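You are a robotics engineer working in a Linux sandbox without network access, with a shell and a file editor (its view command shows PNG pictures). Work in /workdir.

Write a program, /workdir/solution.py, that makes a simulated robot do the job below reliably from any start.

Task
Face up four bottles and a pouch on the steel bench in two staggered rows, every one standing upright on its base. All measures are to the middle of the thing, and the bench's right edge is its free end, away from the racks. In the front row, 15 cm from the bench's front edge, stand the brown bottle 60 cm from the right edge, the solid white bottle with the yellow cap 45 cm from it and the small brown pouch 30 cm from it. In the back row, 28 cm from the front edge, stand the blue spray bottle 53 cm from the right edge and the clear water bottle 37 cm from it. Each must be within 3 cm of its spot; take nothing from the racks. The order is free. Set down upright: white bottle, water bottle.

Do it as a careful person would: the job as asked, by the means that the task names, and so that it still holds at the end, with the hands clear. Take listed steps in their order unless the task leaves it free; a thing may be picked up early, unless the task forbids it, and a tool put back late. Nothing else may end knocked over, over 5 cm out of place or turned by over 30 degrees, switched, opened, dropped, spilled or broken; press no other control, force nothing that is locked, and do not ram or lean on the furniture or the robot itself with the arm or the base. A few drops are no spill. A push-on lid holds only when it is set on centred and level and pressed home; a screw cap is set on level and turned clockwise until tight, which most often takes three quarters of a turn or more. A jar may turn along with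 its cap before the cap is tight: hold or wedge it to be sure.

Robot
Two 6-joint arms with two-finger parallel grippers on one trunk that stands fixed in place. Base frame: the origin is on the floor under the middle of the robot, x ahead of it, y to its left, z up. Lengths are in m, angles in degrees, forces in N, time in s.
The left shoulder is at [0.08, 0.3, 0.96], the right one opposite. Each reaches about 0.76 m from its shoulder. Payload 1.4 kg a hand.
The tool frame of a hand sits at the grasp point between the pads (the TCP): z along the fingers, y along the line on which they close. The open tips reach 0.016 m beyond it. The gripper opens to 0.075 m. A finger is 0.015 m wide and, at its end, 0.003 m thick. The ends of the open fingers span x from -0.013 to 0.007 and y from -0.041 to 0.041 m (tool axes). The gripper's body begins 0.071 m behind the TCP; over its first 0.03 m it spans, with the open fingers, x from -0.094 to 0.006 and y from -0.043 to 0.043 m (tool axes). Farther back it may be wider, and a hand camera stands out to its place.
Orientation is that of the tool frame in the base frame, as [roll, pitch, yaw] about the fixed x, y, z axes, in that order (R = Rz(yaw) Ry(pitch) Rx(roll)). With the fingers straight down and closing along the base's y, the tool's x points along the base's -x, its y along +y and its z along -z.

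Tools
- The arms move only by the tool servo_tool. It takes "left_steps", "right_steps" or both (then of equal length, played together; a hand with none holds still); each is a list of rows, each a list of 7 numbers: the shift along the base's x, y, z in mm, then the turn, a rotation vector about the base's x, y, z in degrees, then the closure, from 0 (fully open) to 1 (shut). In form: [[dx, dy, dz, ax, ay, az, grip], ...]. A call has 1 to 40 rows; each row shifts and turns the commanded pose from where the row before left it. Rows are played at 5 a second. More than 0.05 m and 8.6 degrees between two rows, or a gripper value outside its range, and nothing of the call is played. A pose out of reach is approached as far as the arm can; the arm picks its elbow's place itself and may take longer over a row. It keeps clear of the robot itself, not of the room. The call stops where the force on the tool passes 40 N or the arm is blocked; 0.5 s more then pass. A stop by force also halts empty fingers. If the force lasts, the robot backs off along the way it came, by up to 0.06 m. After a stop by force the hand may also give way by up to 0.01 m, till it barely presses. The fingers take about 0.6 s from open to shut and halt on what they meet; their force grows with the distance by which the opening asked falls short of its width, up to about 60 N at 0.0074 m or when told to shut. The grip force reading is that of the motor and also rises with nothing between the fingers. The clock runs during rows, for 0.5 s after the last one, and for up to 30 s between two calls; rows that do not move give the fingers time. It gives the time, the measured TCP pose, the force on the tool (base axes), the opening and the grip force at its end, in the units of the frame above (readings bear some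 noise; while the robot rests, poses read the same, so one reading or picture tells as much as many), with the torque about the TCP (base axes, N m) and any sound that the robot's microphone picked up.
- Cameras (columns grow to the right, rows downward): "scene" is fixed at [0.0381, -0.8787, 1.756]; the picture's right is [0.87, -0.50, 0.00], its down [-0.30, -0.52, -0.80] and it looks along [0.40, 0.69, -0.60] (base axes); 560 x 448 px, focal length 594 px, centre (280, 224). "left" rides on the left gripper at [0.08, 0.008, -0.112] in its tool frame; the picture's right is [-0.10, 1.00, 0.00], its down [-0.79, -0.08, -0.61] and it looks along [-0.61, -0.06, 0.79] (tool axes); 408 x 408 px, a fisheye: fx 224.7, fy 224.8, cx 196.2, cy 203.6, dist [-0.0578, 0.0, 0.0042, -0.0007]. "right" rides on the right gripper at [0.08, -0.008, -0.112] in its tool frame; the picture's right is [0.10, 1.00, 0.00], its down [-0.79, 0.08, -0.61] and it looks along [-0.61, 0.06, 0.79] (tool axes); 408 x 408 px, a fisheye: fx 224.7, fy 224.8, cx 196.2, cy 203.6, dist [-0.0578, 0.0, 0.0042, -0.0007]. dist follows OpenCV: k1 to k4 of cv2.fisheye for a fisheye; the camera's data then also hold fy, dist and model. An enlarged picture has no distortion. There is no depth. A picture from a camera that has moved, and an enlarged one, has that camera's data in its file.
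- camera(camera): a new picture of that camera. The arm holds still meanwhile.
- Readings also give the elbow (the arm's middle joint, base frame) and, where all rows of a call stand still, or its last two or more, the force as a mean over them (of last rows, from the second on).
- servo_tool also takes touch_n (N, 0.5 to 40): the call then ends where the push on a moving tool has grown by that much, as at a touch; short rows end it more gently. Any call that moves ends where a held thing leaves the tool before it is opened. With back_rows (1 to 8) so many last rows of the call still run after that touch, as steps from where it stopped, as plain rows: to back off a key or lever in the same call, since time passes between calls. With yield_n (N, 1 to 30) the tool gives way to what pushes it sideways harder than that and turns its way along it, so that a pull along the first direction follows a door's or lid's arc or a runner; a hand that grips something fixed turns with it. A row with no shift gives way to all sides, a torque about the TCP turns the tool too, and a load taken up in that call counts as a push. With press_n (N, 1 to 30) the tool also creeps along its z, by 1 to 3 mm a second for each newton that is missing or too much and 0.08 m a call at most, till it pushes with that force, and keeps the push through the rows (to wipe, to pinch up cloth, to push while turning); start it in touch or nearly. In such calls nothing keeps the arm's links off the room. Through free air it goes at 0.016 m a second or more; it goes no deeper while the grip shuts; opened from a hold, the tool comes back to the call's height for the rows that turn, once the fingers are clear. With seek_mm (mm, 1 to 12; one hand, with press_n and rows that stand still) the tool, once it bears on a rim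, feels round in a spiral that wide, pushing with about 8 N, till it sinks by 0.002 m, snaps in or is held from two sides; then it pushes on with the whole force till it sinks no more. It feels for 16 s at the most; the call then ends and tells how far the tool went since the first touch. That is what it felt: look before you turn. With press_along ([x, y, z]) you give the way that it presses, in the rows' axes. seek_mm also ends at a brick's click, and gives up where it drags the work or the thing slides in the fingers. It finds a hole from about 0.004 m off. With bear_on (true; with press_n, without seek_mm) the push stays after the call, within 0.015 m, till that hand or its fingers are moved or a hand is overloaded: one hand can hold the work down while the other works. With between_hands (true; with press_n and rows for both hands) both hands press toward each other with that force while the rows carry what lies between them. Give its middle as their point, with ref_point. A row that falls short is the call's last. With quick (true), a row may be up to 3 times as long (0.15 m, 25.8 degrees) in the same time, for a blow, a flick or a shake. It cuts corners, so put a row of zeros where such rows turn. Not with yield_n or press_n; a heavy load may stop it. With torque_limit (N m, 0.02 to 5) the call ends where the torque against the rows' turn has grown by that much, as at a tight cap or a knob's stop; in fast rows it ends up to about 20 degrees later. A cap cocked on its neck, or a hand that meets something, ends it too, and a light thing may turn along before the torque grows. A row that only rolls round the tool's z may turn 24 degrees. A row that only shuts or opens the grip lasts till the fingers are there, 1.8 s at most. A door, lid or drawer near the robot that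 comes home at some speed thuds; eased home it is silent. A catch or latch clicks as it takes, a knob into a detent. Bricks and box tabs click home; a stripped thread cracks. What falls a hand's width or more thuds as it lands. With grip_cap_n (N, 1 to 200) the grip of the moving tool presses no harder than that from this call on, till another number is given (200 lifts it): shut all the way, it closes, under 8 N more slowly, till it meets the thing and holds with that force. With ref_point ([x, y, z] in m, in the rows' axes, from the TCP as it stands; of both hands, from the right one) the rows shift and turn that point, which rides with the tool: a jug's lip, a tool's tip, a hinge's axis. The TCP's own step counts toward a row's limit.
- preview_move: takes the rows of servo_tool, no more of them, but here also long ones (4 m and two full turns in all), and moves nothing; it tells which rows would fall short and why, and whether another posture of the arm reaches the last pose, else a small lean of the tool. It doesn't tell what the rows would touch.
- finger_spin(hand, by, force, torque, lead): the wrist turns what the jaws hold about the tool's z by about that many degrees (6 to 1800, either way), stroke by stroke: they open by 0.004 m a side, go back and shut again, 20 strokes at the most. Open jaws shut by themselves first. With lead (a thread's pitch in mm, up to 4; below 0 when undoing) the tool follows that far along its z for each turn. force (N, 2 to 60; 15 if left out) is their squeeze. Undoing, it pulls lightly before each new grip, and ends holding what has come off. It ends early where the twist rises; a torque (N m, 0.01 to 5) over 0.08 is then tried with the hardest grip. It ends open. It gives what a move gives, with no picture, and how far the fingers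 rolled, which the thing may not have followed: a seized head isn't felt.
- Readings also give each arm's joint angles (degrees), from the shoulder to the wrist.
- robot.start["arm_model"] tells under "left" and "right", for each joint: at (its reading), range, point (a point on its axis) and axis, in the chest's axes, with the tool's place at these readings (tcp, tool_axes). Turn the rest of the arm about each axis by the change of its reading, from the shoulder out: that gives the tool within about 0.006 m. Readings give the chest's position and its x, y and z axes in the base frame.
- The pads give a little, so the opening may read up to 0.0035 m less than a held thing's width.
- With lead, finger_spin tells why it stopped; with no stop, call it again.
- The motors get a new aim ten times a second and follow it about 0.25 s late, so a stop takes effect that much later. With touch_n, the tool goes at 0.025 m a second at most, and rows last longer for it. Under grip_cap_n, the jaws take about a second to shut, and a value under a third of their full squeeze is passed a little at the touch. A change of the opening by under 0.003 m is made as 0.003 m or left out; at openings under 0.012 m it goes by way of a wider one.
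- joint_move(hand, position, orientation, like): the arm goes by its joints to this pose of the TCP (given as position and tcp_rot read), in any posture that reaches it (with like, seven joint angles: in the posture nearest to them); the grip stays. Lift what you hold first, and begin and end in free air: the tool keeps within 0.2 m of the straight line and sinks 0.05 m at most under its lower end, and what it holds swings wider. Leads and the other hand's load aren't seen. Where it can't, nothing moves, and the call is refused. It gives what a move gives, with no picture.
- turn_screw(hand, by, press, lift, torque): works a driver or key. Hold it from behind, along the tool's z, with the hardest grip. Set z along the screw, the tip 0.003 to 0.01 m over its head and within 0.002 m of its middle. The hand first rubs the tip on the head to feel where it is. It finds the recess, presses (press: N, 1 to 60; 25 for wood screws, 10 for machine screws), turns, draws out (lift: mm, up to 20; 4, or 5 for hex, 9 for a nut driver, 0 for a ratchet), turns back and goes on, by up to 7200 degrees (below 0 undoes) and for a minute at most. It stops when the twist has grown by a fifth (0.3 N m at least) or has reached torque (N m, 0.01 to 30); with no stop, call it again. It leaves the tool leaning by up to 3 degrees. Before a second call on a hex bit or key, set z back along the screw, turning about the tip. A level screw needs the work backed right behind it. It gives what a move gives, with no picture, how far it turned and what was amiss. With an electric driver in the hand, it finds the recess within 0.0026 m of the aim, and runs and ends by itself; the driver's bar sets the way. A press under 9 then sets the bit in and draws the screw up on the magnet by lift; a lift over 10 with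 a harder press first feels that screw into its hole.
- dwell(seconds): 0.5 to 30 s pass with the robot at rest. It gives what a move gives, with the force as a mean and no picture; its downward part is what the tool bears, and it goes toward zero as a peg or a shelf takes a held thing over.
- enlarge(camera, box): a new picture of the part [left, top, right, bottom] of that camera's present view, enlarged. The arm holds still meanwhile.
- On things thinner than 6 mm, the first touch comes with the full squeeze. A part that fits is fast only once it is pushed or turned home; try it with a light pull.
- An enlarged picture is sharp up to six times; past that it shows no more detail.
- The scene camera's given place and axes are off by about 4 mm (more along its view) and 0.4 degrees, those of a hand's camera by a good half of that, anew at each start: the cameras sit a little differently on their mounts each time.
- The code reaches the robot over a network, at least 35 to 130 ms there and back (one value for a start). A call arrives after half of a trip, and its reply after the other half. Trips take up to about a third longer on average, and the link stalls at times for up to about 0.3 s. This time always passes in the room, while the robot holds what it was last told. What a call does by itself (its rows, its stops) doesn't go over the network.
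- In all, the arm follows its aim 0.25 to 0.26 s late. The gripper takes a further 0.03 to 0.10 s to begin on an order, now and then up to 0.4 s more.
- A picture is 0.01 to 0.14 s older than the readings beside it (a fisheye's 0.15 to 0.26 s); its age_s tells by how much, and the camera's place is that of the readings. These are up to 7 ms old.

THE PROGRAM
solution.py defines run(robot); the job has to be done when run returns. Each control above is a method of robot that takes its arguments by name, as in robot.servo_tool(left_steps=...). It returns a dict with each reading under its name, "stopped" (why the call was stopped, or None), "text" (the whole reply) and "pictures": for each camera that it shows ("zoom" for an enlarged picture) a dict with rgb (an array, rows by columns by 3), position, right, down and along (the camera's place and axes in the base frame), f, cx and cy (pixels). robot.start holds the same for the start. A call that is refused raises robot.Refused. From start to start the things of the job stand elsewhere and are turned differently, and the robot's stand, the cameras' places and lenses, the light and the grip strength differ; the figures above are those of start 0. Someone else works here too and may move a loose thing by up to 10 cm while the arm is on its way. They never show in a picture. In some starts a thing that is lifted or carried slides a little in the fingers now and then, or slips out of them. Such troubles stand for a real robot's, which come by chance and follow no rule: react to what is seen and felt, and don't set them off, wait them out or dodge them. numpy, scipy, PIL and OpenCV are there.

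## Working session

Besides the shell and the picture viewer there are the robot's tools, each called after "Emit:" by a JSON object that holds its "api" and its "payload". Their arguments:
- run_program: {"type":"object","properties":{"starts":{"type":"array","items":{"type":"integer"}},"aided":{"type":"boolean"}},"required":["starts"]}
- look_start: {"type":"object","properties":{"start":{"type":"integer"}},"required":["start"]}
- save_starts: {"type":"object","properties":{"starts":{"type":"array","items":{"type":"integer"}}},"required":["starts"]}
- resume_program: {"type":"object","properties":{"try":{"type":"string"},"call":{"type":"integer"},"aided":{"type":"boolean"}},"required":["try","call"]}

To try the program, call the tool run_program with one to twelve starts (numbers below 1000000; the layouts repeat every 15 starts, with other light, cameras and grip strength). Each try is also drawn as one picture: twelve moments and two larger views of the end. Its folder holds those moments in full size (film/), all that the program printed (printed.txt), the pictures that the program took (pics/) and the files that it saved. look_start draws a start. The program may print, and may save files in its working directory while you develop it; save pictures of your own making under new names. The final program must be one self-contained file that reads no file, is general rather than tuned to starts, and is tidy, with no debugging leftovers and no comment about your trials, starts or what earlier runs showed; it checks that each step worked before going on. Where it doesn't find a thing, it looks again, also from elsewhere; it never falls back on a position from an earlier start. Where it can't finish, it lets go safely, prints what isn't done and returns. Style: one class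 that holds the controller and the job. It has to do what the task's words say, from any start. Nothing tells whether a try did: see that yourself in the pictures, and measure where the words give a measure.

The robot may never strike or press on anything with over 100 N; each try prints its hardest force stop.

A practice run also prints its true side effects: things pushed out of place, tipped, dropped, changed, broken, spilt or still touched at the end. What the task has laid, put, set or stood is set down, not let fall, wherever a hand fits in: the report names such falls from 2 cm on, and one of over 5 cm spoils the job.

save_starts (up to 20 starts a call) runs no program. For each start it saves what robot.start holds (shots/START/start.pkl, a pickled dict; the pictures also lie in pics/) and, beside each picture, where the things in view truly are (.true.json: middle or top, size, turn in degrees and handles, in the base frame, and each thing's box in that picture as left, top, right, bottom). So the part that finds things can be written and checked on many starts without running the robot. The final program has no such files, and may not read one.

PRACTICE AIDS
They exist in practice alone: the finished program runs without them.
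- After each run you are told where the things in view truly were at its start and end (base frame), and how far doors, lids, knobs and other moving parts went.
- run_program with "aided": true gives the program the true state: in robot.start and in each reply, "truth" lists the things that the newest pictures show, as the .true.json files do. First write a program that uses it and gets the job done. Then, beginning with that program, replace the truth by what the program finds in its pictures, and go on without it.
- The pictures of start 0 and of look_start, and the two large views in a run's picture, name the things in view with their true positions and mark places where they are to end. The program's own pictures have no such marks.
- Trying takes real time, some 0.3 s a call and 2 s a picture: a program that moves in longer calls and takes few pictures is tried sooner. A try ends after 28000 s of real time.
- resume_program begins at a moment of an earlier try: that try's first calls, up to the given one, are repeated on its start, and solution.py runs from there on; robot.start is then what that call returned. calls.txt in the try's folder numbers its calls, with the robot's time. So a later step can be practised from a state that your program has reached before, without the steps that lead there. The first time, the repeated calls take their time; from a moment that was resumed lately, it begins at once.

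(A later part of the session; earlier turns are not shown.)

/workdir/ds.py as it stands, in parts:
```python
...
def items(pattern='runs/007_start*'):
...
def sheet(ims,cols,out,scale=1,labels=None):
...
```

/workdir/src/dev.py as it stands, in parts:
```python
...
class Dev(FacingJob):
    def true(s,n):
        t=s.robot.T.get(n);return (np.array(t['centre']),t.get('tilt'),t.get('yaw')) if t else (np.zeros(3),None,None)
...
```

```bash
cd /workdir && cat src/move.py src/job.py src/dev.py src/see.py; cat ds.py base.py
```

```text
    # ------------------------------------------------------------------ moving

    def measured(self, hand):
        return (np.array(self.reading[hand + '_position']),
                Rotation.from_euler('xyz', self.reading[hand + '_tcp_rot'], degrees=True))

    def gap(self, hand):
        return self.reading[hand + '_finger_gap']

    def play(self, paths, loads=None):
        """Sends each hand along its poses, one a row; tells whether all rows were played."""
        steps = {}
        for hand, poses in paths.items():
            rows = steps[hand + '_steps'] = []
            for pose, load in zip(poses, loads if loads is not None else itertools.repeat(0)):
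                position, turn = self.braced(hand, pose, load)
                shift = (position - self.aims[hand][0]) * 1000
                twist = (turn * self.aims[hand][1].inv()).as_rotvec(degrees=True)
                rows.append([*shift.tolist(), *twist.tolist(), self.grips[hand]])
                self.aims[hand] = position, turn
            self.poses[hand] = np.array(poses[-1])
        self.reading = self.robot.servo_tool(**steps)
        if self.reading['stopped'] or 'out of reach' in self.reading['text']:
            print('interrupted:', self.reading['stopped'] or 'out of reach')
            for hand in paths:
                self.take_stock(hand)
            return False
        return True

    def take_stock(self, hand):
        """Takes the pose at which a hand has come to rest as its aim."""
        position, turn = self.aims[hand] = self.measured(hand)
        _, across, along = turn.as_matrix().T
        self.poses[hand] = np.array([*position, np.degrees(np.arctan2(-across[0], across[1])),
                                     np.degrees(np.arcsin(-along[2]))])

    @staticmethod
    def eased(count):
        t = np.arange(1, count + 1) / count
        return (t + t * t * (3 - 2 * t)) / 2

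    def line(self, start, end, step):
        change = end - start
        count = max(np.linalg.norm(change[:3]) / step, np.linalg.norm(change[3:]) / 5.5, 1)
        return [start + share * change for share in self.eased(int(np.ceil(count)))] + [end]

    def go(self, hand, *ends, step=.033):
        """Moves the hand in straight lines through these poses."""
        poses = [self.poses[hand]]
        for end in ends:
            poses += self.line(poses[-1], end, step)
        return all(self.play({hand: poses[k:k + 40]}) for k in range(1, len(poses), 40))

    def travel(self, hand, end, must=False):
        """Takes the empty hand to a pose, around the things."""
        offset = self.offsets[hand]
        via, cost = self.route(hand, self.poses[hand] + offset, end)
        return (must or cost < BARRED) and self.go(hand, via - offset, end - offset)

    def set_grip(self, hand, grip):
        self.grips[hand] = grip
        return self.play({hand: [self.poses[hand]] * 2})

    @staticmethod
    def rest_pose(hand):
        return np.array([.25, .3 * SIDES[hand], 1.1, 0, 33])

    def raise_hands(self):
        """Brings both hands from the start to their rest, up past the bench's edge."""
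        paths = {}
        for hand, start in self.poses.items():
            above = np.array([.27, start[1], max(start[2], 1.), 0, 85])
            paths[hand] = self.line(start, above, .033) + self.line(above, self.rest_pose(hand), .033)
        count = max(len(path) for path in paths.values())
        self.play({hand: path + path[-1:] * (count - len(path)) for hand, path in paths.items()})

    def withdraw(self, hand):
        """Opens the hand, draws it back from what it held and takes it to its rest."""
        if self.grips[hand]:
            stalled = not self.set_grip(hand, 0.)
            if stalled or np.linalg.norm(self.measured(hand)[0] - self.aims[hand][0]) > .025:
                self.take_stock(hand)
            self.go(hand, self.backed(self.poses[hand], STAND_OFF), step=.018)
        for _ in range(3):
            if self.travel(hand, self.rest_pose(hand), must=True):
                break

    def grasp(self, hand, name, pose):
        """Closes on a thing from the stand-off; tells whether the fingers hold it."""
        if not self.go(hand, pose, step=.016):
            return False
        trimmed = pose + np.append((pose[:3] - self.measured(hand)[0]).clip(-.012, .012), [0, 0])
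        return self.go(hand, trimmed) and self.set_grip(hand, 1.) and self.holds(hand, name)

    def holds(self, hand, name):
        low, high = THINGS[name].gap
        return low <= self.gap(hand) <= high

    def carry(self, hand, name, keys):
        """Lifts, carries and sets down in one go, bracing the arm against the weight."""
        count = int(np.clip(max(np.linalg.norm((keys[2] - keys[0])[:2]) / .013,
                                abs(keys[2, 3] - keys[0, 3]) / 3), 4, 26))
        heights = [0, 0, .2, .55, .85, 1] + [1] * count + [.75, .45, .2, 0, -.1, -.1, -.1, -.1]
        loads = [.3, .6, .85, 1, 1, 1] + [1] * count + [1, 1, 1, 1, .8, .55, .25, 0]
        poses = self.curve(*keys, [0] * 6 + list(self.eased(count)) + [1] * 8)
        poses[:, 2] += LIFT * np.array(heights)
        return self.play({hand: poses}, THINGS[name].weight * np.array(loads))

    # ------------------------------------------------------------------ the job

    def changed(self, before, limit):
        """Whether any thing is gone from where it was, or was not there before."""
        return set(before) != set(self.places) or any(
            np.linalg.norm(self.places[name][:2] - place[:2]) > limit
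            for name, place in before.items())

    def approach(self, name, spot):
        """Brings a hand before a thing and looks at it from there, following it if it has
        been moved. Gives the hand and the key poses of the move, or None for the poses."""
        hand = None
        for _ in range(4):
            _, able, keys = self.best_way(name, spot, self.places, {}, [hand] if hand else SIDES)
            hand = able or hand
            if not able or not self.travel(hand, self.backed(keys[0], STAND_OFF)):
                break
            before = dict(self.places)
            if not self.look_closely(hand, name):
                break
            if not self.changed(before, .02):
                keys[:2, :2] += np.outer([1, .5], self.places[name][:2] - keys[0, :2])
                return hand, keys - self.offsets[hand]
        return hand, None

    def move_thing(self, name, spot):
        """Moves a thing to a spot; tells whether the hand felt that it went as planned."""
        hand, keys = self.approach(name, spot)
        done = keys is not None and self.grasp(hand, name, keys[0])
        done = done and self.carry(hand, name, keys) and self.holds(hand, name)
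        if done:
            yaw = self.places[name][2] + keys[2, 3] - keys[0, 3]
            self.places[name] = np.append(spot, yaw)
        if hand:
            self.withdraw(hand)
        return done

    def misses(self):
        """How far each thing that was seen is from its spot."""
        return {name: np.linalg.norm(place[:2] - self.spot(name))
                for name, place in self.places.items()}

    def run(self):
        self.raise_hands()
        self.survey()
        moves, tries = [], dict.fromkeys(THINGS, 0)
        for _ in range(MOST_MOVES):
            if not moves:
                moves = self.plan({name for name, miss in self.misses().items()
                                   if miss > (.015 if tries[name] < 2 else .021)})
            if not moves:
                break
            name, spot = moves.pop(0)
            done = self.move_thing(name, spot)
            tries[name] += done and np.allclose(spot, self.spot(name))
            expected = dict(self.places)
            self.survey()
            if not done or self.changed(expected, .015):
                moves = []
        print({name: round(miss, 3) for name, miss in self.misses().items()})


def run(robot):
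    FacingJob(robot).run()


import pickle, time
np.set_printoptions(precision=3, suppress=True, linewidth=200)
NAME={'pine disinfectant bottle':'brown bottle','fabric whitener bottle':'white bottle','glass cleaner spray bottle':'spray bottle','water bottle':'water bottle','small wool wash pouch':'pouch'}
class Spy:
    """Passes calls on, and keeps the truth and the pictures."""
    def __init__(s,robot):
        s.r=robot;s.start=robot.start;s.T={};s.log=[];s.tag='';s.last=robot.start;s.t0=time.time();s.out=open('log.txt','w');s.corner=None;s.held=None;s.note(robot.start)
        s.Refused=robot.Refused
    def say(s,*a): print('%5.1f r%4d'%(s.last['clock'],time.time()-s.t0),*a,file=s.out,flush=True)
    def note(s,o):
        for t in o.get('truth',[]):
            if t['name'] in NAME:
                n=NAME[t['name']]
                if n in s.T and n!=s.held and np.linalg.norm(np.subtract(t['centre'],s.T[n]['centre']))>.004: s.say('MOVED',n,s.T[n]['centre'],t['centre'],t.get('tilt'),'tcp',s.last['left_position'],s.last['right_position'])
                s.T[n]=t
            if t['name']=='bench front strip': s.corner=np.array([t['top'][0]-.13,t['top'][1]-.69,0])
    def __getattr__(s,k):
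        def call(**kw):
            o=getattr(s.r,k)(**kw)
            if 'clock' in o: s.last=o
            s.note(o)
            if o.get('stopped'): s.say('STOPPED',o['stopped'])
            for l in o['text'].split('\n'):
                if 'sound' in l or 'thud' in l or 'out of reach' in l: s.say(l)
            if o.get('pictures'):
                s.log.append((s.tag,dict(o,all=dict(s.T),corner=s.corner,read={k:v for k,v in s.last.items() if k not in('pictures','truth','arm_model')})))
            return o
        return call
    def save(s): pickle.dump(s.log,open('log.pkl','wb'))
class Dev(FacingJob):
    def true(s,n):
        t=s.robot.T.get(n);return (np.array(t['centre']),t.get('tilt'),t.get('yaw')) if t else (np.zeros(3),None,None)
    def plan(s,jobs):
        m=super().plan(jobs);s.robot.say('plan',[(n[:5],s.bench_measures(p).round(2).tolist()) for n,p in m]);return m
    def grasp(s,h,n,pose):
        s.robot.held=n;c0=s.true(n)[0];ok=super().grasp(h,n,pose);c,tilt,_=s.true(n)
        s.robot.say('grasp',n,h,pose,ok,'gap',s.gap(h),'err',((s.measured(h)[0]-pose[:3])*1000).round(),'tcp-thing',((s.measured(h)[0]-c0)*1000).round(),'pushed',((c-c0)*1000).round(),tilt);s.z0=c0[2];return ok
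    def carry(s,h,n,keys):
        ok=super().carry(h,n,keys);c,tilt,_=s.true(n)
        s.robot.say('carry',keys[2],ok,'gap',s.gap(h),'err',((s.measured(h)[0]-keys[2,:3])*1000).round(),'thing',((c-[*keys[2,:2],s.z0])*1000).round(),tilt);return ok
    def move_thing(s,n,spot):
        ok=super().move_thing(n,spot);c,tilt,yaw=s.true(n);s.robot.held=None
        s.robot.say('moved',n,ok,'off',((c[:2]-spot)*1000).round(),tilt,yaw);s.robot.save();return ok
class Aided(Dev):
    def truth(s):
        for n,t in s.robot.T.items():
            yaw=t.get('yaw',s.places[n][2] if n in s.places else 0)
            s.places[n]=np.array([*t['centre'][:2],yaw])
        s.corner=s.robot.corner
    def survey(s):
        s.robot.tag='survey'
        for c in('scene','left','right'): s.robot.camera(camera=c)
        s.truth()
    def look_closely(s,h,n):
        s.robot.tag='close '+n
        for c in(h,'scene'): s.robot.camera(camera=c)
        s.truth();return True
    def play(s,paths,loads=None):
        if loads is None or not SPLIT: return super().play(paths,loads)
        (h,p),=paths.items();k=len(p)-10
        ok=super().play({h:p[:k]},loads[:k]);c,tilt,_=s.true(s.robot.held)
        s.robot.say('  air err',((s.measured(h)[0]-p[k-1][:3])*1000).round(),'height',round((c[2]-s.z0)*1000),tilt)
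        return ok and super().play({h:p[k:]},loads[k:])
SPLIT=True
def run(robot):
    spy=Spy(robot)
    try: Aided(spy).run()
    finally: spy.save()
import pickle,glob,numpy as np,cv2
KEY={'pine disinfectant bottle':'brown','fabric whitener bottle':'white','glass cleaner spray bottle':'spray','water bottle':'water','small wool wash pouch':'pouch'}
def items(pattern='runs/007_start*'):
    out=[]
    for f in sorted(glob.glob(pattern+'/log.pkl'),key=lambda f:(f.split('_')[0],int(f.split('start')[1].split('/')[0]))):
        T={};edge=None
        for tag,o in pickle.load(open(f,'rb')):
            for t in o.get('truth',[]):
                if t['name'] in KEY: T[KEY[t['name']]]=t
                if t['name']=='bench front strip': edge=np.array(t['top'][:2])-[.13,.69]
            for cam,p in o.get('pictures',{}).items():
                out.append(dict(run=f.split('/')[1],tag=tag,cam=cam,pic=p,truth=dict(T),edge=edge,pose=o.get('pose'),read=o.get('read'),seen=[KEY[t['name']] for t in o.get('truth',[]) if t['name'] in KEY]))
    return out
def sheet(ims,cols,out,scale=1,labels=None):
    ims=[cv2.resize(i,None,fx=scale,fy=scale,interpolation=cv2.INTER_AREA if scale<1 else cv2.INTER_CUBIC) for i in ims]
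    h=max(i.shape[0] for i in ims);w=max(i.shape[1] for i in ims);rows=-(-len(ims)//cols)
    W=np.zeros((h*rows,w*cols,3),np.uint8)
    for k,i in enumerate(ims):
        i=np.ascontiguousarray(i)
        if labels: cv2.putText(i,labels[k],(2,11),0,.4,(255,255,0))
        W[k//cols*h:k//cols*h+i.shape[0],k%cols*w:k%cols*w+i.shape[1]]=i
    cv2.imwrite(out,W[...,::-1])
import numpy as np, cv2, pickle
from scipy.spatial.transform import Rotation as Rot
np.set_printoptions(precision=4,suppress=True,linewidth=200)
def hand_rot(yaw,pitch,roll=0):
    return Rot.from_euler('ZYZ',[yaw,90+pitch,roll],degrees=True).as_matrix()
def ik(hand,P,R):
    s=1 if hand=='left' else -1
    W=P-0.1663*R[:,2]-0.044*R[:,0]-np.array([0.06,0.3*s,0.96])
    a=np.arctan2(W[1],W[0]);er=np.array([np.cos(a),np.sin(a),0]);n=np.array([-np.sin(a),np.cos(a),0])
    z=R[:,2];side=np.arcsin(z@n);pe=np.arctan2(z@er,z[2])
    r=W@er-0.02-0.074*np.sin(pe);h=W[2]-0.074*np.cos(pe)
    L1,L2=0.264,np.hypot(.245,.06);D=np.hypot(r,h)
    if D>L1+L2: return None,D
    el=np.arccos((D*D-L1*L1-L2*L2)/(2*L1*L2))
    q2=np.arctan2(r,h)-np.arctan2(L2*np.sin(el),L1+L2*np.cos(el))
    q4=el+np.arctan2(.06,.245);q5=pe-q2-q4
    x0=np.cos(pe)*er-np.sin(pe)*np.array([0,0,1]);y0=np.cross(z,x0)
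    q7=np.arctan2(R[:,0]@y0,R[:,0]@x0)
    return np.degrees([-s*a,q2,0,q4,q5,np.pi/2+s*side,-s*q7]),D
class B:
    def __init__(s,robot):
        s.r=robot;s.last=robot.start;s.n=0;s.log=[]
        s.cmd={h:s.pose(h) for h in('left','right')};s.grip={'left':0.,'right':0.}
    def pose(s,h):
        return np.array(s.last[h+'_position']),Rot.from_euler('xyz',s.last[h+'_tcp_rot'],degrees=True).as_matrix()
    def rows(s,h,P,R,step,ang,n=None):
        P0,R0=s.cmd[h];d=P-P0;rv=np.degrees(Rot.from_matrix(R@R0.T).as_rotvec())
        if n is None: return max(1,int(np.ceil(max(np.linalg.norm(d)/step,np.linalg.norm(rv)/ang))))
        return [[*(d*1000/n),*(rv/n),s.grip[h]] for _ in range(n)]
    def go(s,step=.03,ang=6,rest=1,kw={},**T):
        n=max(s.rows(h,*T[h],step,ang) for h in T)
        a={h+'_steps':[list(map(float,r)) for r in s.rows(h,*T[h],step,ang,n)+[[0]*6+[s.grip[h]]]*rest] for h in T}
        s.last=o=s.r.servo_tool(**a,**kw)
        for h in T:
            s.cmd[h]=(np.array(T[h][0]),T[h][1]);P,R=s.pose(h)
            print(h,'t',o['clock'],'to',T[h][0],'err',(P-T[h][0])*1000,np.degrees(Rot.from_matrix(R@T[h][1].T).as_rotvec()),'F',o[h+'_force'],'gap',o[h+'_finger_gap'],o[h+'_grip_force'],'q',o[h+'_joint angles'],o['stopped'],list(o.get('pictures',{})))
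        return o
    def keep(s,tag,o):
        s.log.append((tag,o));pickle.dump(s.log,open('log.pkl','wb'));return o
def proj(p,X):
    d=np.asarray(X)-p['position'];x,y,z=d@p['right'],d@p['down'],d@p['along']
    if p.get('model')=='fisheye':
        r=np.hypot(x,y)+1e-12;t=np.arctan2(r,z);k=p['dist'];t=t*(1+k[0]*t**2+k[1]*t**4+k[2]*t**6+k[3]*t**8)
        return np.stack([p['cx']+p['f']*t*x/r,p['cy']+p['fy']*t*y/r],-1)
    return np.stack([p['cx']+p['f']*x/z,p['cy']+p['f']*y/z],-1)
def fkq(h,q):
    s=1 if h=='left' else -1;q=np.radians(q);a=-s*q[0]
    er=np.array([np.cos(a),np.sin(a),0]);n=np.array([-np.sin(a),np.cos(a),0]);up=np.array([0,0,1.])
    d=lambda t:np.sin(t)*er+np.cos(t)*up
    S=np.array([.06,.3*s,.96])+.02*er;E=S+.264*d(q[1]);J5=E+np.hypot(.245,.06)*d(q[1]+q[3]-np.arctan2(.06,.245))
    pe=q[1]+q[3]+q[4];W=J5+.074*d(pe);side=s*(q[5]-np.pi/2)
    z=np.cos(side)*d(pe)+np.sin(side)*n;x0=d(pe+np.pi/2);y0=np.cross(z,x0);q7=-s*q[6]
    x=np.cos(q7)*x0+np.sin(q7)*y0;R=np.stack([x,np.cross(z,x),z],1)
    P=W+.1663*z+.044*x
    return P,R,[(P-p)@er for p in(S,E,J5)]
def sagged(h,P,R,load):
    q,D=ik(h,P,R);r=fkq(h,q)[2];q[[1,3,4]]-=np.degrees(load*np.array(r)/[80,80,10])
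    return fkq(h,q)[:2]
```

```bash
cd /workdir && cat > ds2.py <<'E'
import pickle,glob,numpy as np,cv2
from ds import sheet
NAME={'pine disinfectant bottle':'brown bottle','fabric whitener bottle':'white bottle','glass cleaner spray bottle':'spray bottle','water bottle':'water bottle','small wool wash pouch':'pouch'}
def load(pattern):
    out=[]
    for f in sorted(glob.glob(pattern+'/log.pkl'),key=lambda f:(f.split('_')[0],int(f.split('start')[1].split('/')[0]))):
        T={};edge=None;read=None
        for tag,o in pickle.load(open(f,'rb')):
            for t in o.get('truth',[]):
                if t['name'] in NAME: T[NAME[t['name']]]=t
                if t['name']=='bench front strip': edge=np.array(t['top'][:2])-[.13,.69]
            if 'all' in o: T=dict(o['all'])
            if o.get('corner') is not None: edge=o['corner'][:2]
            for cam,p in o.get('pictures',{}).items():
                out.append(dict(run=f.split('/')[1],tag=tag,cam=cam,pic=p,truth=dict(T),edge=edge,pose=o.get('pose'),read=o.get('read'),seen=[NAME[t['name']] for t in o.get('truth',[]) if t['name'] in NAME]))
    return out
E
python3 - <<'E'
from ds2 import *
I=load('runs/007_start*')
print([(i['tag'],i['cam']) for i in I[:12]], len(I))
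print(I[0]['read'] and list(I[0]['read']), I[0]['pose'], I[0]['truth'])
S=[i for i in I if i['cam']=='scene' and i['tag']==I[0]['tag']]
print(len(S))
sheet([i['pic']['rgb'] for i in S[:12]],3,'pics/s_scene.png',1,[i['run'] for i in S[:12]])
J=load('runs/013_start*');print(len(J),[(i['tag'],i['cam']) for i in J[:12]])
E
```

```text
[('park', 'scene'), ('park', 'left'), ('park', 'right'), ('spray', 'left'), ('pouch', 'right'), ('brown', 'left'), ('water', 'right'), ('brown near', 'left'), ('white', 'right'), ('end', 'scene'), ('park', 'scene'), ('park', 'left')] 120
['stopped', 'text', 'clock', 'left_position', 'left_tcp_rot', 'left_force', 'left_torque', 'left_finger_gap', 'left_grip_force', 'left_joint angles', 'left_elbow', 'right_position', 'right_tcp_rot', 'right_force', 'right_torque', 'right_finger_gap', 'right_grip_force', 'right_joint angles', 'right_elbow', "left joints allow a turn about the tool's z of", "right joints allow a turn about the tool's z of", 'chest position', 'chest axes'] {'left': (array([0.2504, 0.3021, 1.1014]), array([[-5.47563223e-01, -5.84166948e-03,  8.36743922e-01],
       [-6.67868538e-17,  9.99975631e-01,  6.98126030e-03],
       [-8.36764313e-01,  3.82268139e-03, -5.47549880e-01]])), 'right': (array([ 0.2491, -0.3003,  1.101 ]), array([[-5.46088653e-01, -2.59500659e-03,  8.37723373e-01],
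       [-3.81247994e-03,  9.99992545e-01,  6.12416015e-04],
       [-8.37718717e-01, -2.85937012e-03, -5.46094475e-01]]))} {'brown bottle': {'name': 'pine disinfectant bottle', 'centre': [0.639, -0.03, 0.992], 'size': [0.068, 0.068, 0.185], 'yaw': -90.0, 'tilt': 0, 'foot_top_z': [0.9, 1.085]}, 'white bottle': {'name': 'fabric whitener bottle', 'centre': [0.639, -0.17, 0.998], 'size': [0.068, 0.068, 0.197], 'yaw': -90.0, 'tilt': 0, 'foot_top_z': [0.9, 1.097]}, 'spray bottle': {'name': 'glass cleaner spray bottle', 'centre': [0.608, 0.126, 1.02], 'size': [0.095, 0.052, 0.241], 'yaw': 0.0, 'tilt': 0, 'foot_top_z': [0.9, 1.141]}, 'water bottle': {'name': 'water bottle', 'centre': [0.637, -0.324, 1.006], 'size': [0.064, 0.064, 0.213], 'yaw': 162.0, 'tilt': 0, 'foot_top_z': [0.9, 1.113]}, 'pouch': {'name': 'small wool wash pouch', 'centre': [0.499, -0.333, 1.007], 'size': [0.113, 0.062, 0.215], 'yaw': 0.0, 'tilt': 0, 'foot_top_z': [0.9, 1.115]}}
12
187 [('survey', 'scene'), ('survey', 'left'), ('survey', 'right'), ('close spray bottle', 'left'), ('close spray bottle', 'scene'), ('survey', 'scene'), ('survey', 'left'), ('survey', 'right'), ('close brown bottle', 'left'), ('close brown bottle', 'scene'), ('survey', 'scene'), ('survey', 'left')]
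```

View /workdir/pics/s_scene.png

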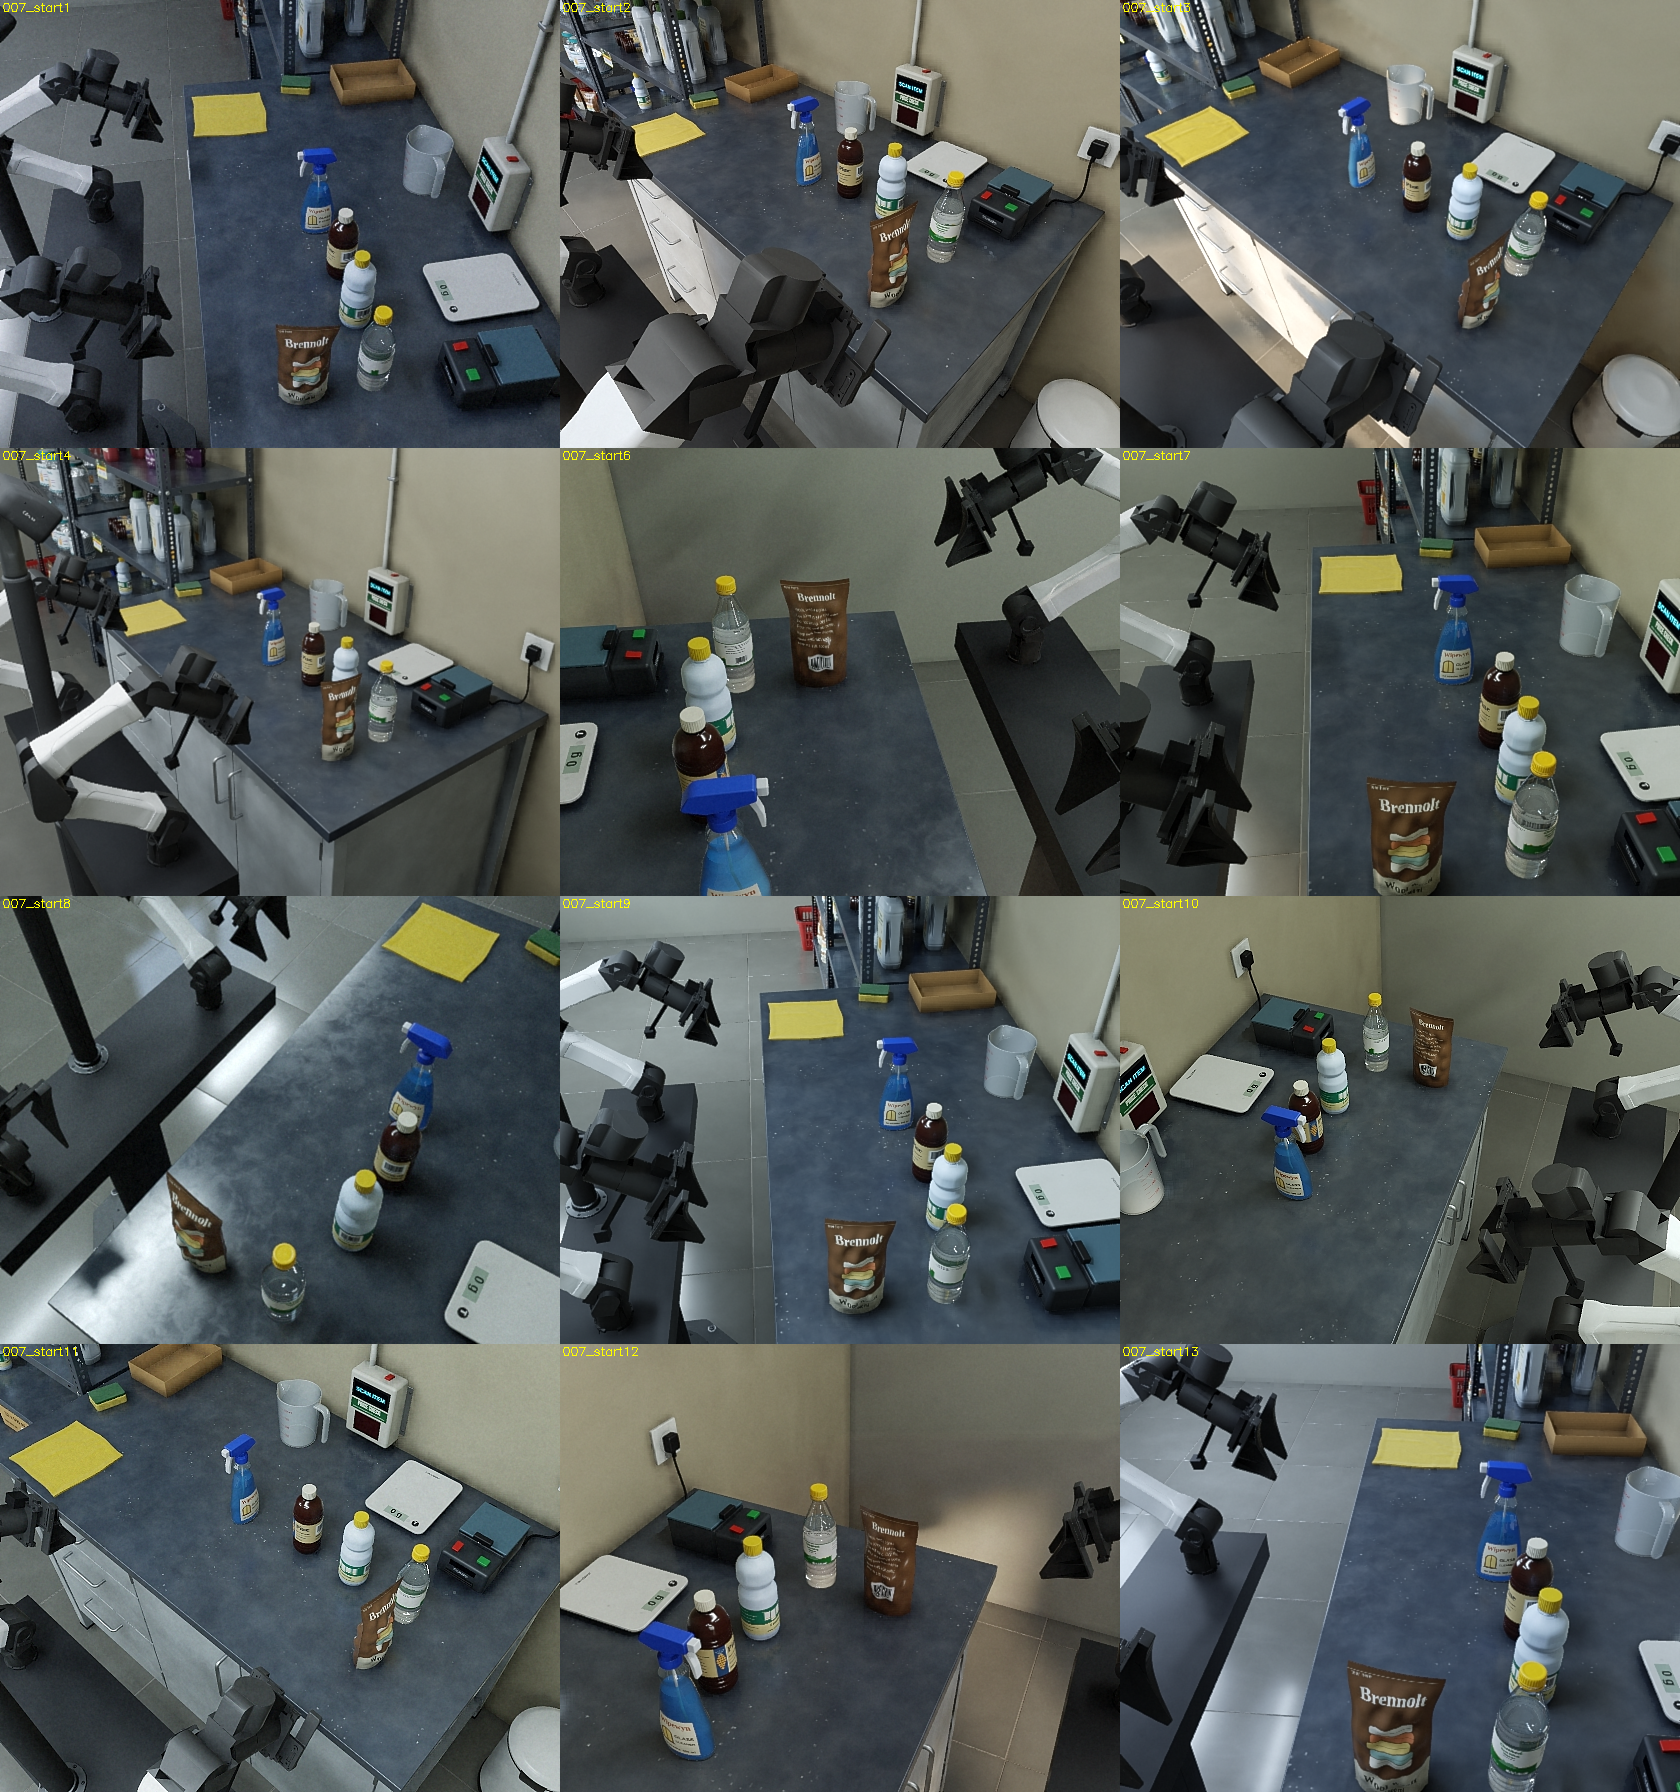

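```bash
cd /workdir && python3 - <<'E'
from ds2 import *
I=load('runs/007_start*')
S=[i for i in I if i['cam']=='right' and i['tag']=='park']
L=[i for i in I if i['cam']=='left' and i['tag']=='park']
sheet([i['pic']['rgb'][::-1,::-1] for i in S[:12]+L[:4]],4,'pics/s_right.png',1,[i['run'] for i in S[:12]+L[:4]])
J=load('runs/013_start*')
C=[i for i in J if i['cam']!='scene' and i['tag'].startswith('close')]
print(len(C))
sheet([i['pic']['rgb'][::-1,::-1] for i in C[::2][:16]],4,'pics/s_close.png',1,[i['run']+i['tag'][5:11]+i['cam'] for i in C[::2][:16]])
E
```

```text
35
```

View /workdir/pics/s_right.png

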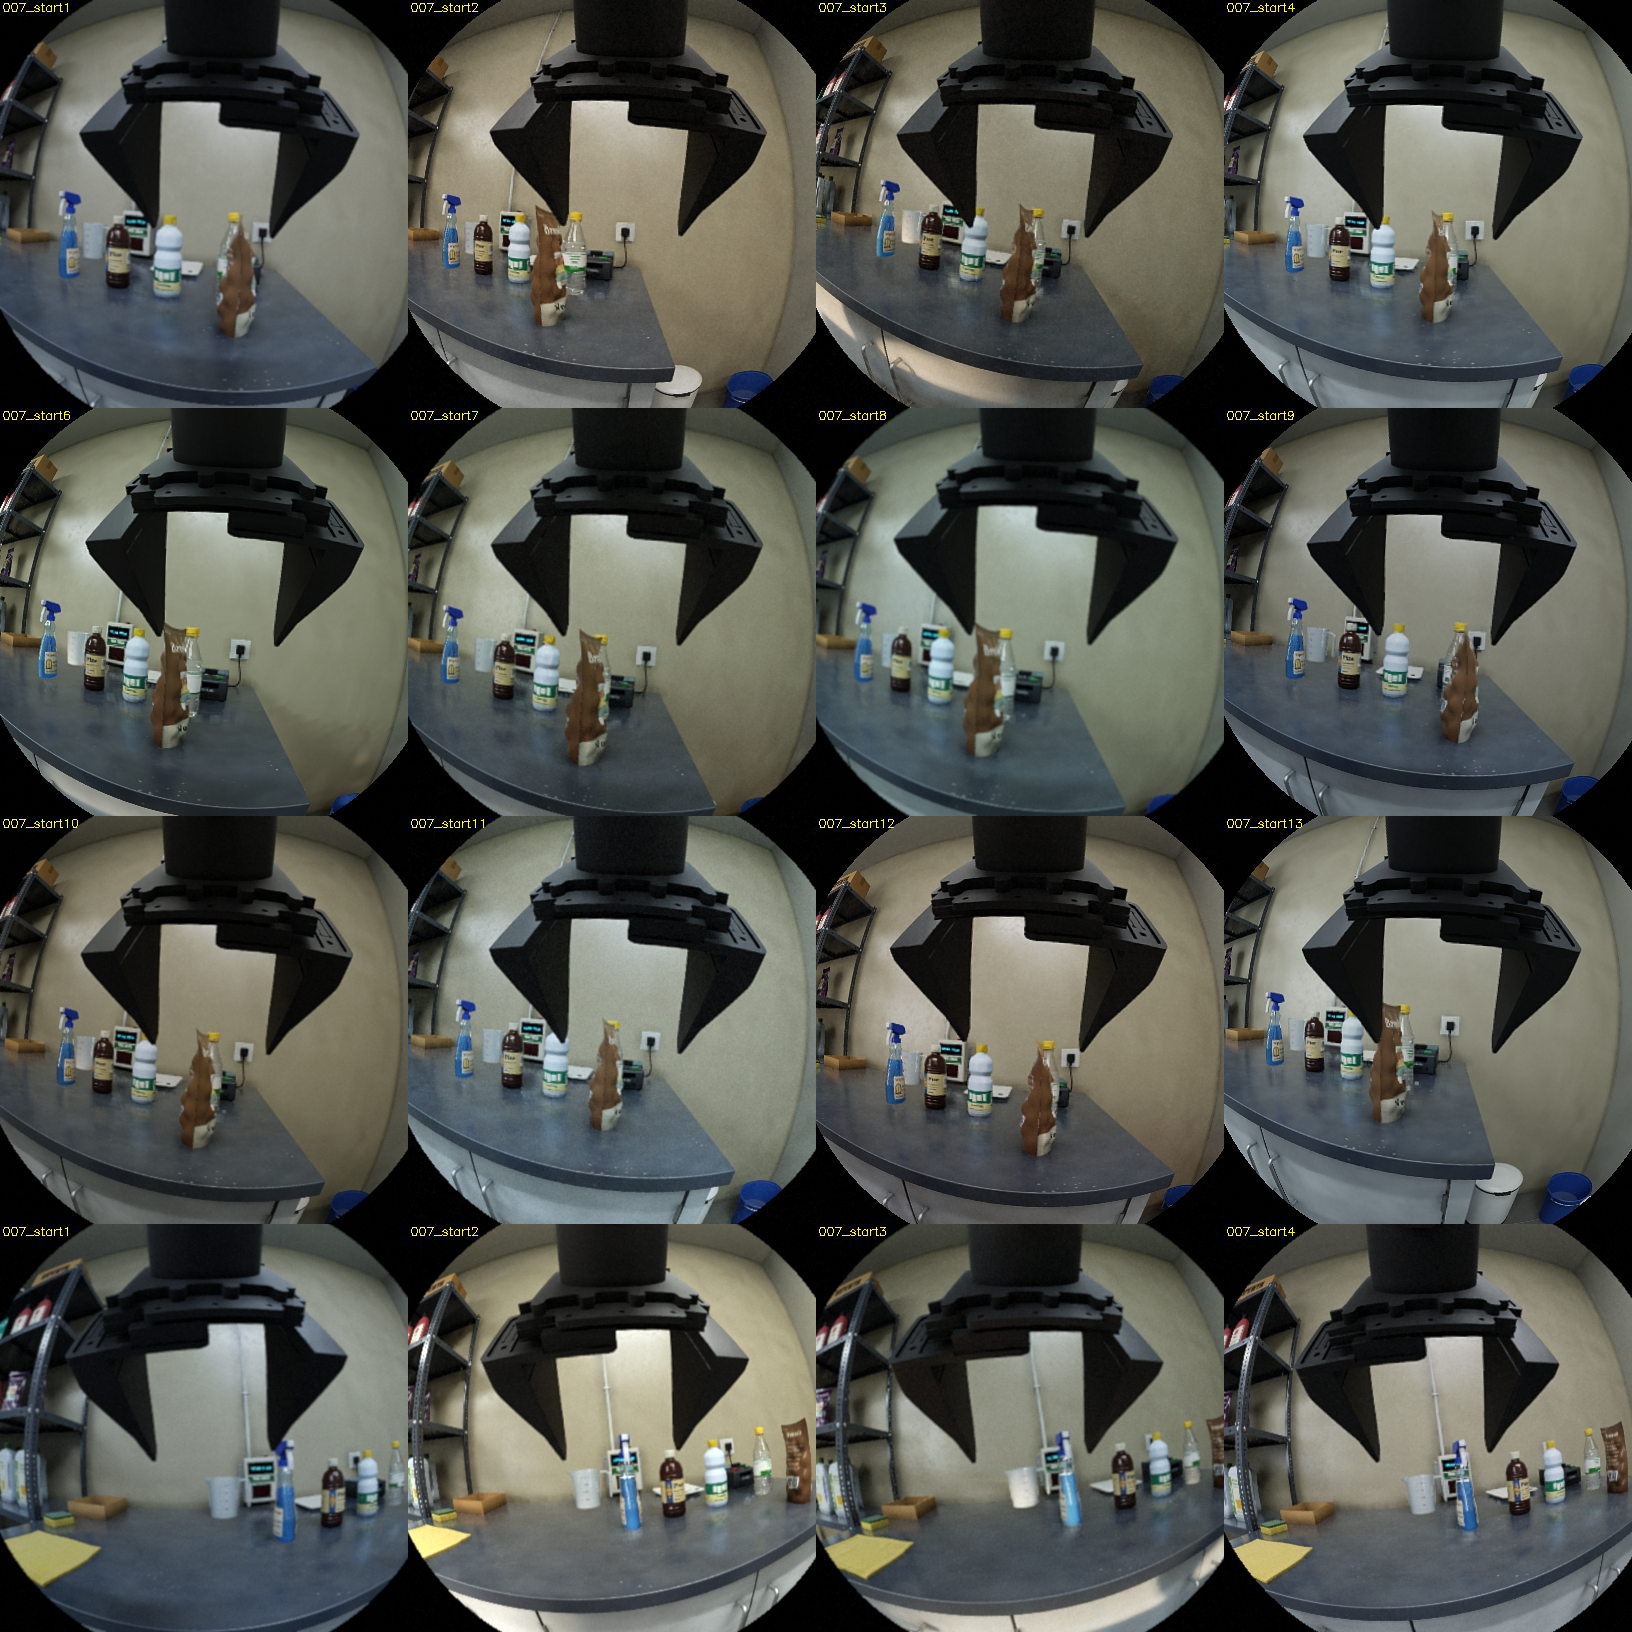

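View /workdir/pics/s_close.png

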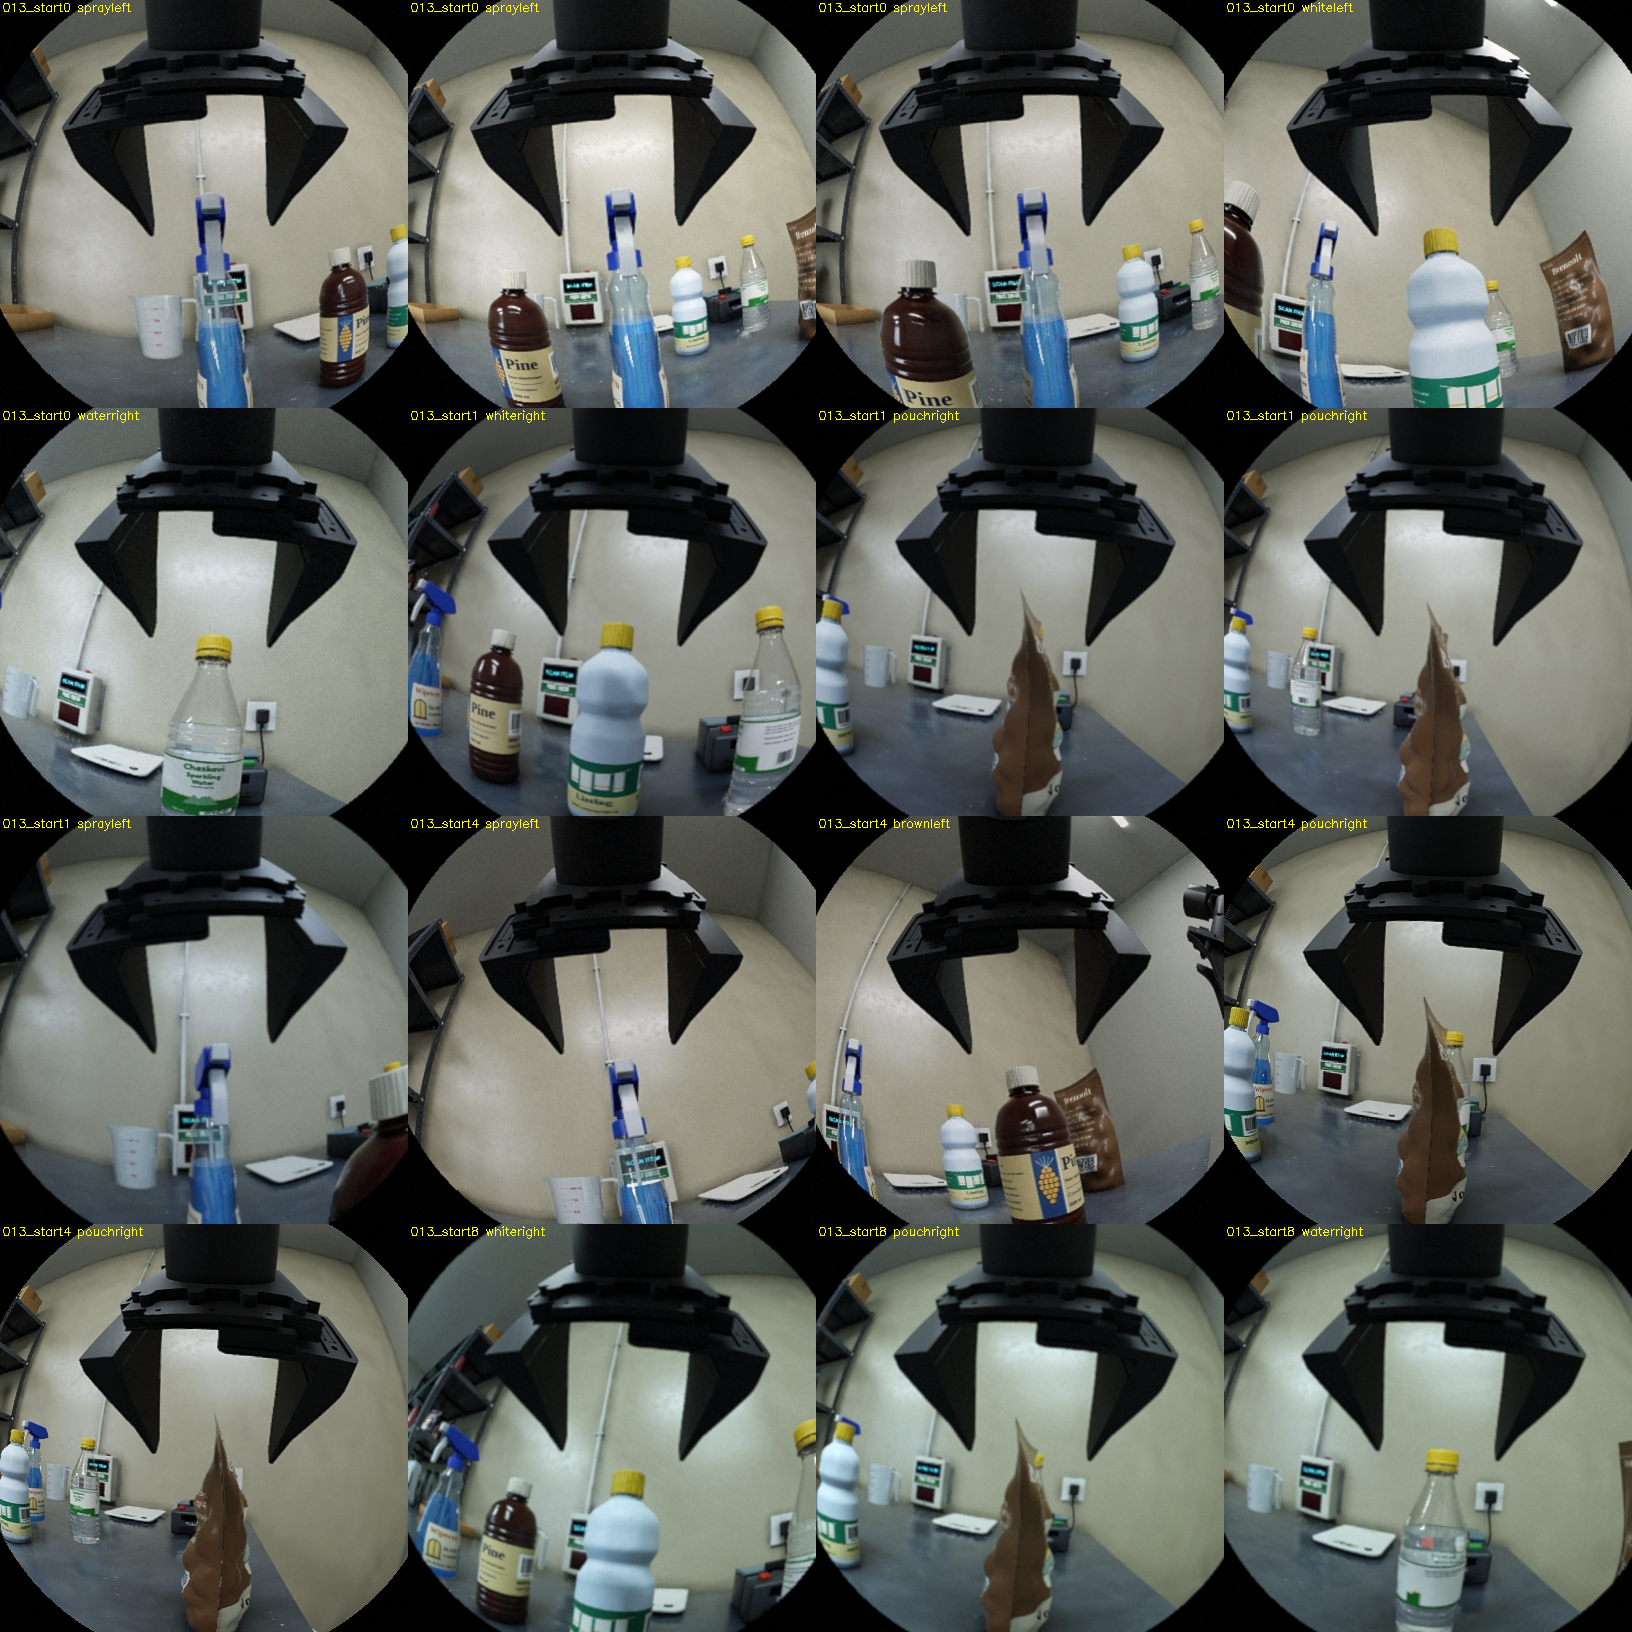

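```bash
cd /workdir && python3 - <<'E'
import json,glob,numpy as np
from ds2 import NAME
for s in range(15):
    f=glob.glob(f'shots/{s}/pics/*scene*.true.json')[0];T=json.load(open(f))
    T=T if isinstance(T,list) else T.get('things',T)
    print(s,[(NAME[t['name']][:5],t.get('yaw'),t['centre'][:2]) for t in T if t['name'] in NAME and NAME[t['name']] in('spray bottle','pouch')])
print([t for t in T if t['name'] in NAME][0])
from ds2 import *
J=load('runs/013_start0');print({k:v for k,v in J[1]['pic'].items() if k!='rgb'});print(J[-1]['truth'])
E
python3 - <<'E'
import sys;sys.path.insert(0,'/workdir')
from ds2 import *
import os;os.chdir('/workdir')
J=load('runs/013_start0')
def f(p):
    p=np.array(p,float)+10;return np.round([np.log(p.mean()),np.log(p[0]/p[1]),np.log(p[2]/p[1])],2)
C=[i for i in J if i['cam']!='scene' and i['tag'].startswith('close')]
im=C[2]['pic']['rgb'][::-1,::-1]
for n,(x,y) in dict(dark=(105,315),label=(125,385),cap=(106,280),wall=(150,230),blue=(225,370),navy=(203,205),white=(278,285),yellow=(276,261),green=(272,318),paper=(347,293),brown=(400,280),bench=(320,370),clear=(345,268)).items(): print(n,im[y,x],f(im[y-1:y+2,x-1:x+2].reshape(-1,3).mean(0)))
E
```

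```text
0 [('spray', 0.0, [0.665, 0.28]), ('pouch', 0.0, [0.52, -0.191])]
1 [('spray', 0.0, [0.608, 0.126]), ('pouch', 0.0, [0.499, -0.333])]
2 [('spray', 0.0, [0.663, 0.263]), ('pouch', 0.0, [0.506, -0.17])]
3 [('spray', 0.0, [0.663, 0.192]), ('pouch', 0.0, [0.525, -0.272])]
4 [('spray', 0.0, [0.678, 0.19]), ('pouch', 0.0, [0.551, -0.282])]
5 [('spray', 0.0, [0.626, 0.165]), ('pouch', 0.0, [0.497, -0.264])]
6 [('spray', 0.0, [0.617, 0.241]), ('pouch', 0.0, [0.489, -0.219])]
7 [('spray', 0.0, [0.605, 0.252]), ('pouch', 0.0, [0.456, -0.245])]
8 [('spray', 0.0, [0.615, 0.225]), ('pouch', 0.0, [0.469, -0.224])]
9 [('spray', 0.0, [0.664, 0.134]), ('pouch', 0.0, [0.508, -0.35])]
10 [('spray', 0.0, [0.67, 0.169]), ('pouch', 0.0, [0.52, -0.277])]
11 [('spray', 0.0, [0.655, 0.199]), ('pouch', 0.0, [0.553, -0.272])]
12 [('spray', 0.0, [0.665, 0.111]), ('pouch', 0.0, [0.525, -0.316])]
13 [('spray', 0.0, [0.665, 0.266]), ('pouch', 0.0, [0.507, -0.203])]
14 [('spray', 0.0, [0.671, 0.171]), ('pouch', 0.0, [0.552, -0.315])]
{'name': 'pine disinfectant bottle', 'centre': [0.705, 0.004, 0.992], 'size': [0.068, 0.068, 0.185], 'yaw': -90.0, 'tilt': 0, 'foot_top_z': [0.9, 1.085], 'box': [288, 156, 319, 215]}
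{'position': array([0.1111, 0.3073, 1.0952]), 'right': array([0.0542, 0.9953, 0.08  ]), 'down': array([-0.0774, -0.0757,  0.9941]), 'along': array([ 0.9956, -0.06  ,  0.0729]), 'f': 224.7, 'cx': 196.2, 'cy': 203.6, 'fy': 224.8, 'dist': array([-0.0578,  0.    ,  0.0042, -0.0007]), 'model': 'fisheye', 'age_s': 0.196}
{'brown bottle': {'name': 'pine disinfectant bottle', 'centre': [0.504, 0.224, 0.992], 'size': [0.068, 0.068, 0.185], 'yaw': -89.0, 'tilt': 0, 'foot_top_z': [0.9, 1.085]}, 'white bottle': {'name': 'fabric whitener bottle', 'centre': [0.508, 0.074, 0.998], 'size': [0.068, 0.068, 0.197], 'yaw': -90.0, 'tilt': 0, 'foot_top_z': [0.9, 1.097]}, 'spray bottle': {'name': 'glass cleaner spray bottle', 'centre': [0.642, 0.15, 1.02], 'size': [0.095, 0.052, 0.241], 'yaw': 3.0, 'tilt': 0, 'foot_top_z': [0.9, 1.141]}, 'water bottle': {'name': 'water bottle', 'centre': [0.643, -0.012, 1.006], 'size': [0.064, 0.064, 0.213], 'yaw': -71.0, 'tilt': 0, 'foot_top_z': [0.9, 1.113]}, 'pouch': {'name': 'small wool wash pouch', 'centre': [0.509, -0.079, 1.007], 'corners': [[0.57, -0.081, 1.113], [0.516, -0.045, 0.946], [0.456, -0.067, 1.113], [0.499, -0.114, 0.946]], 'top_z': 1.114}}
dark [60 35 33] [ 4.    0.41 -0.08]
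label [164 156 118] [ 4.98  0.06 -0.27]
cap [197 197 185] [ 5.35  0.01 -0.05]
wall [13 15 16] [ 3.37 -0.05  0.05]
blue [ 74 140 199] [ 4.99 -0.59  0.33]
navy [ 66  80 137] [ 4.72 -0.15  0.45]
white [222 231 242] [ 5.48 -0.04  0.04]
yellow [222 203  72] [ 5.18  0.08 -0.94]
green [197 211 223] [ 5.4  -0.06  0.05]
paper [225 226 226] [ 5.46 -0.01 -0.01]
brown [150 135 117] [ 4.92  0.11 -0.14]
bench [ 93 104 113] [ 4.72 -0.09  0.08]
clear [173 172 159] [ 5.23  0.   -0.06]
```

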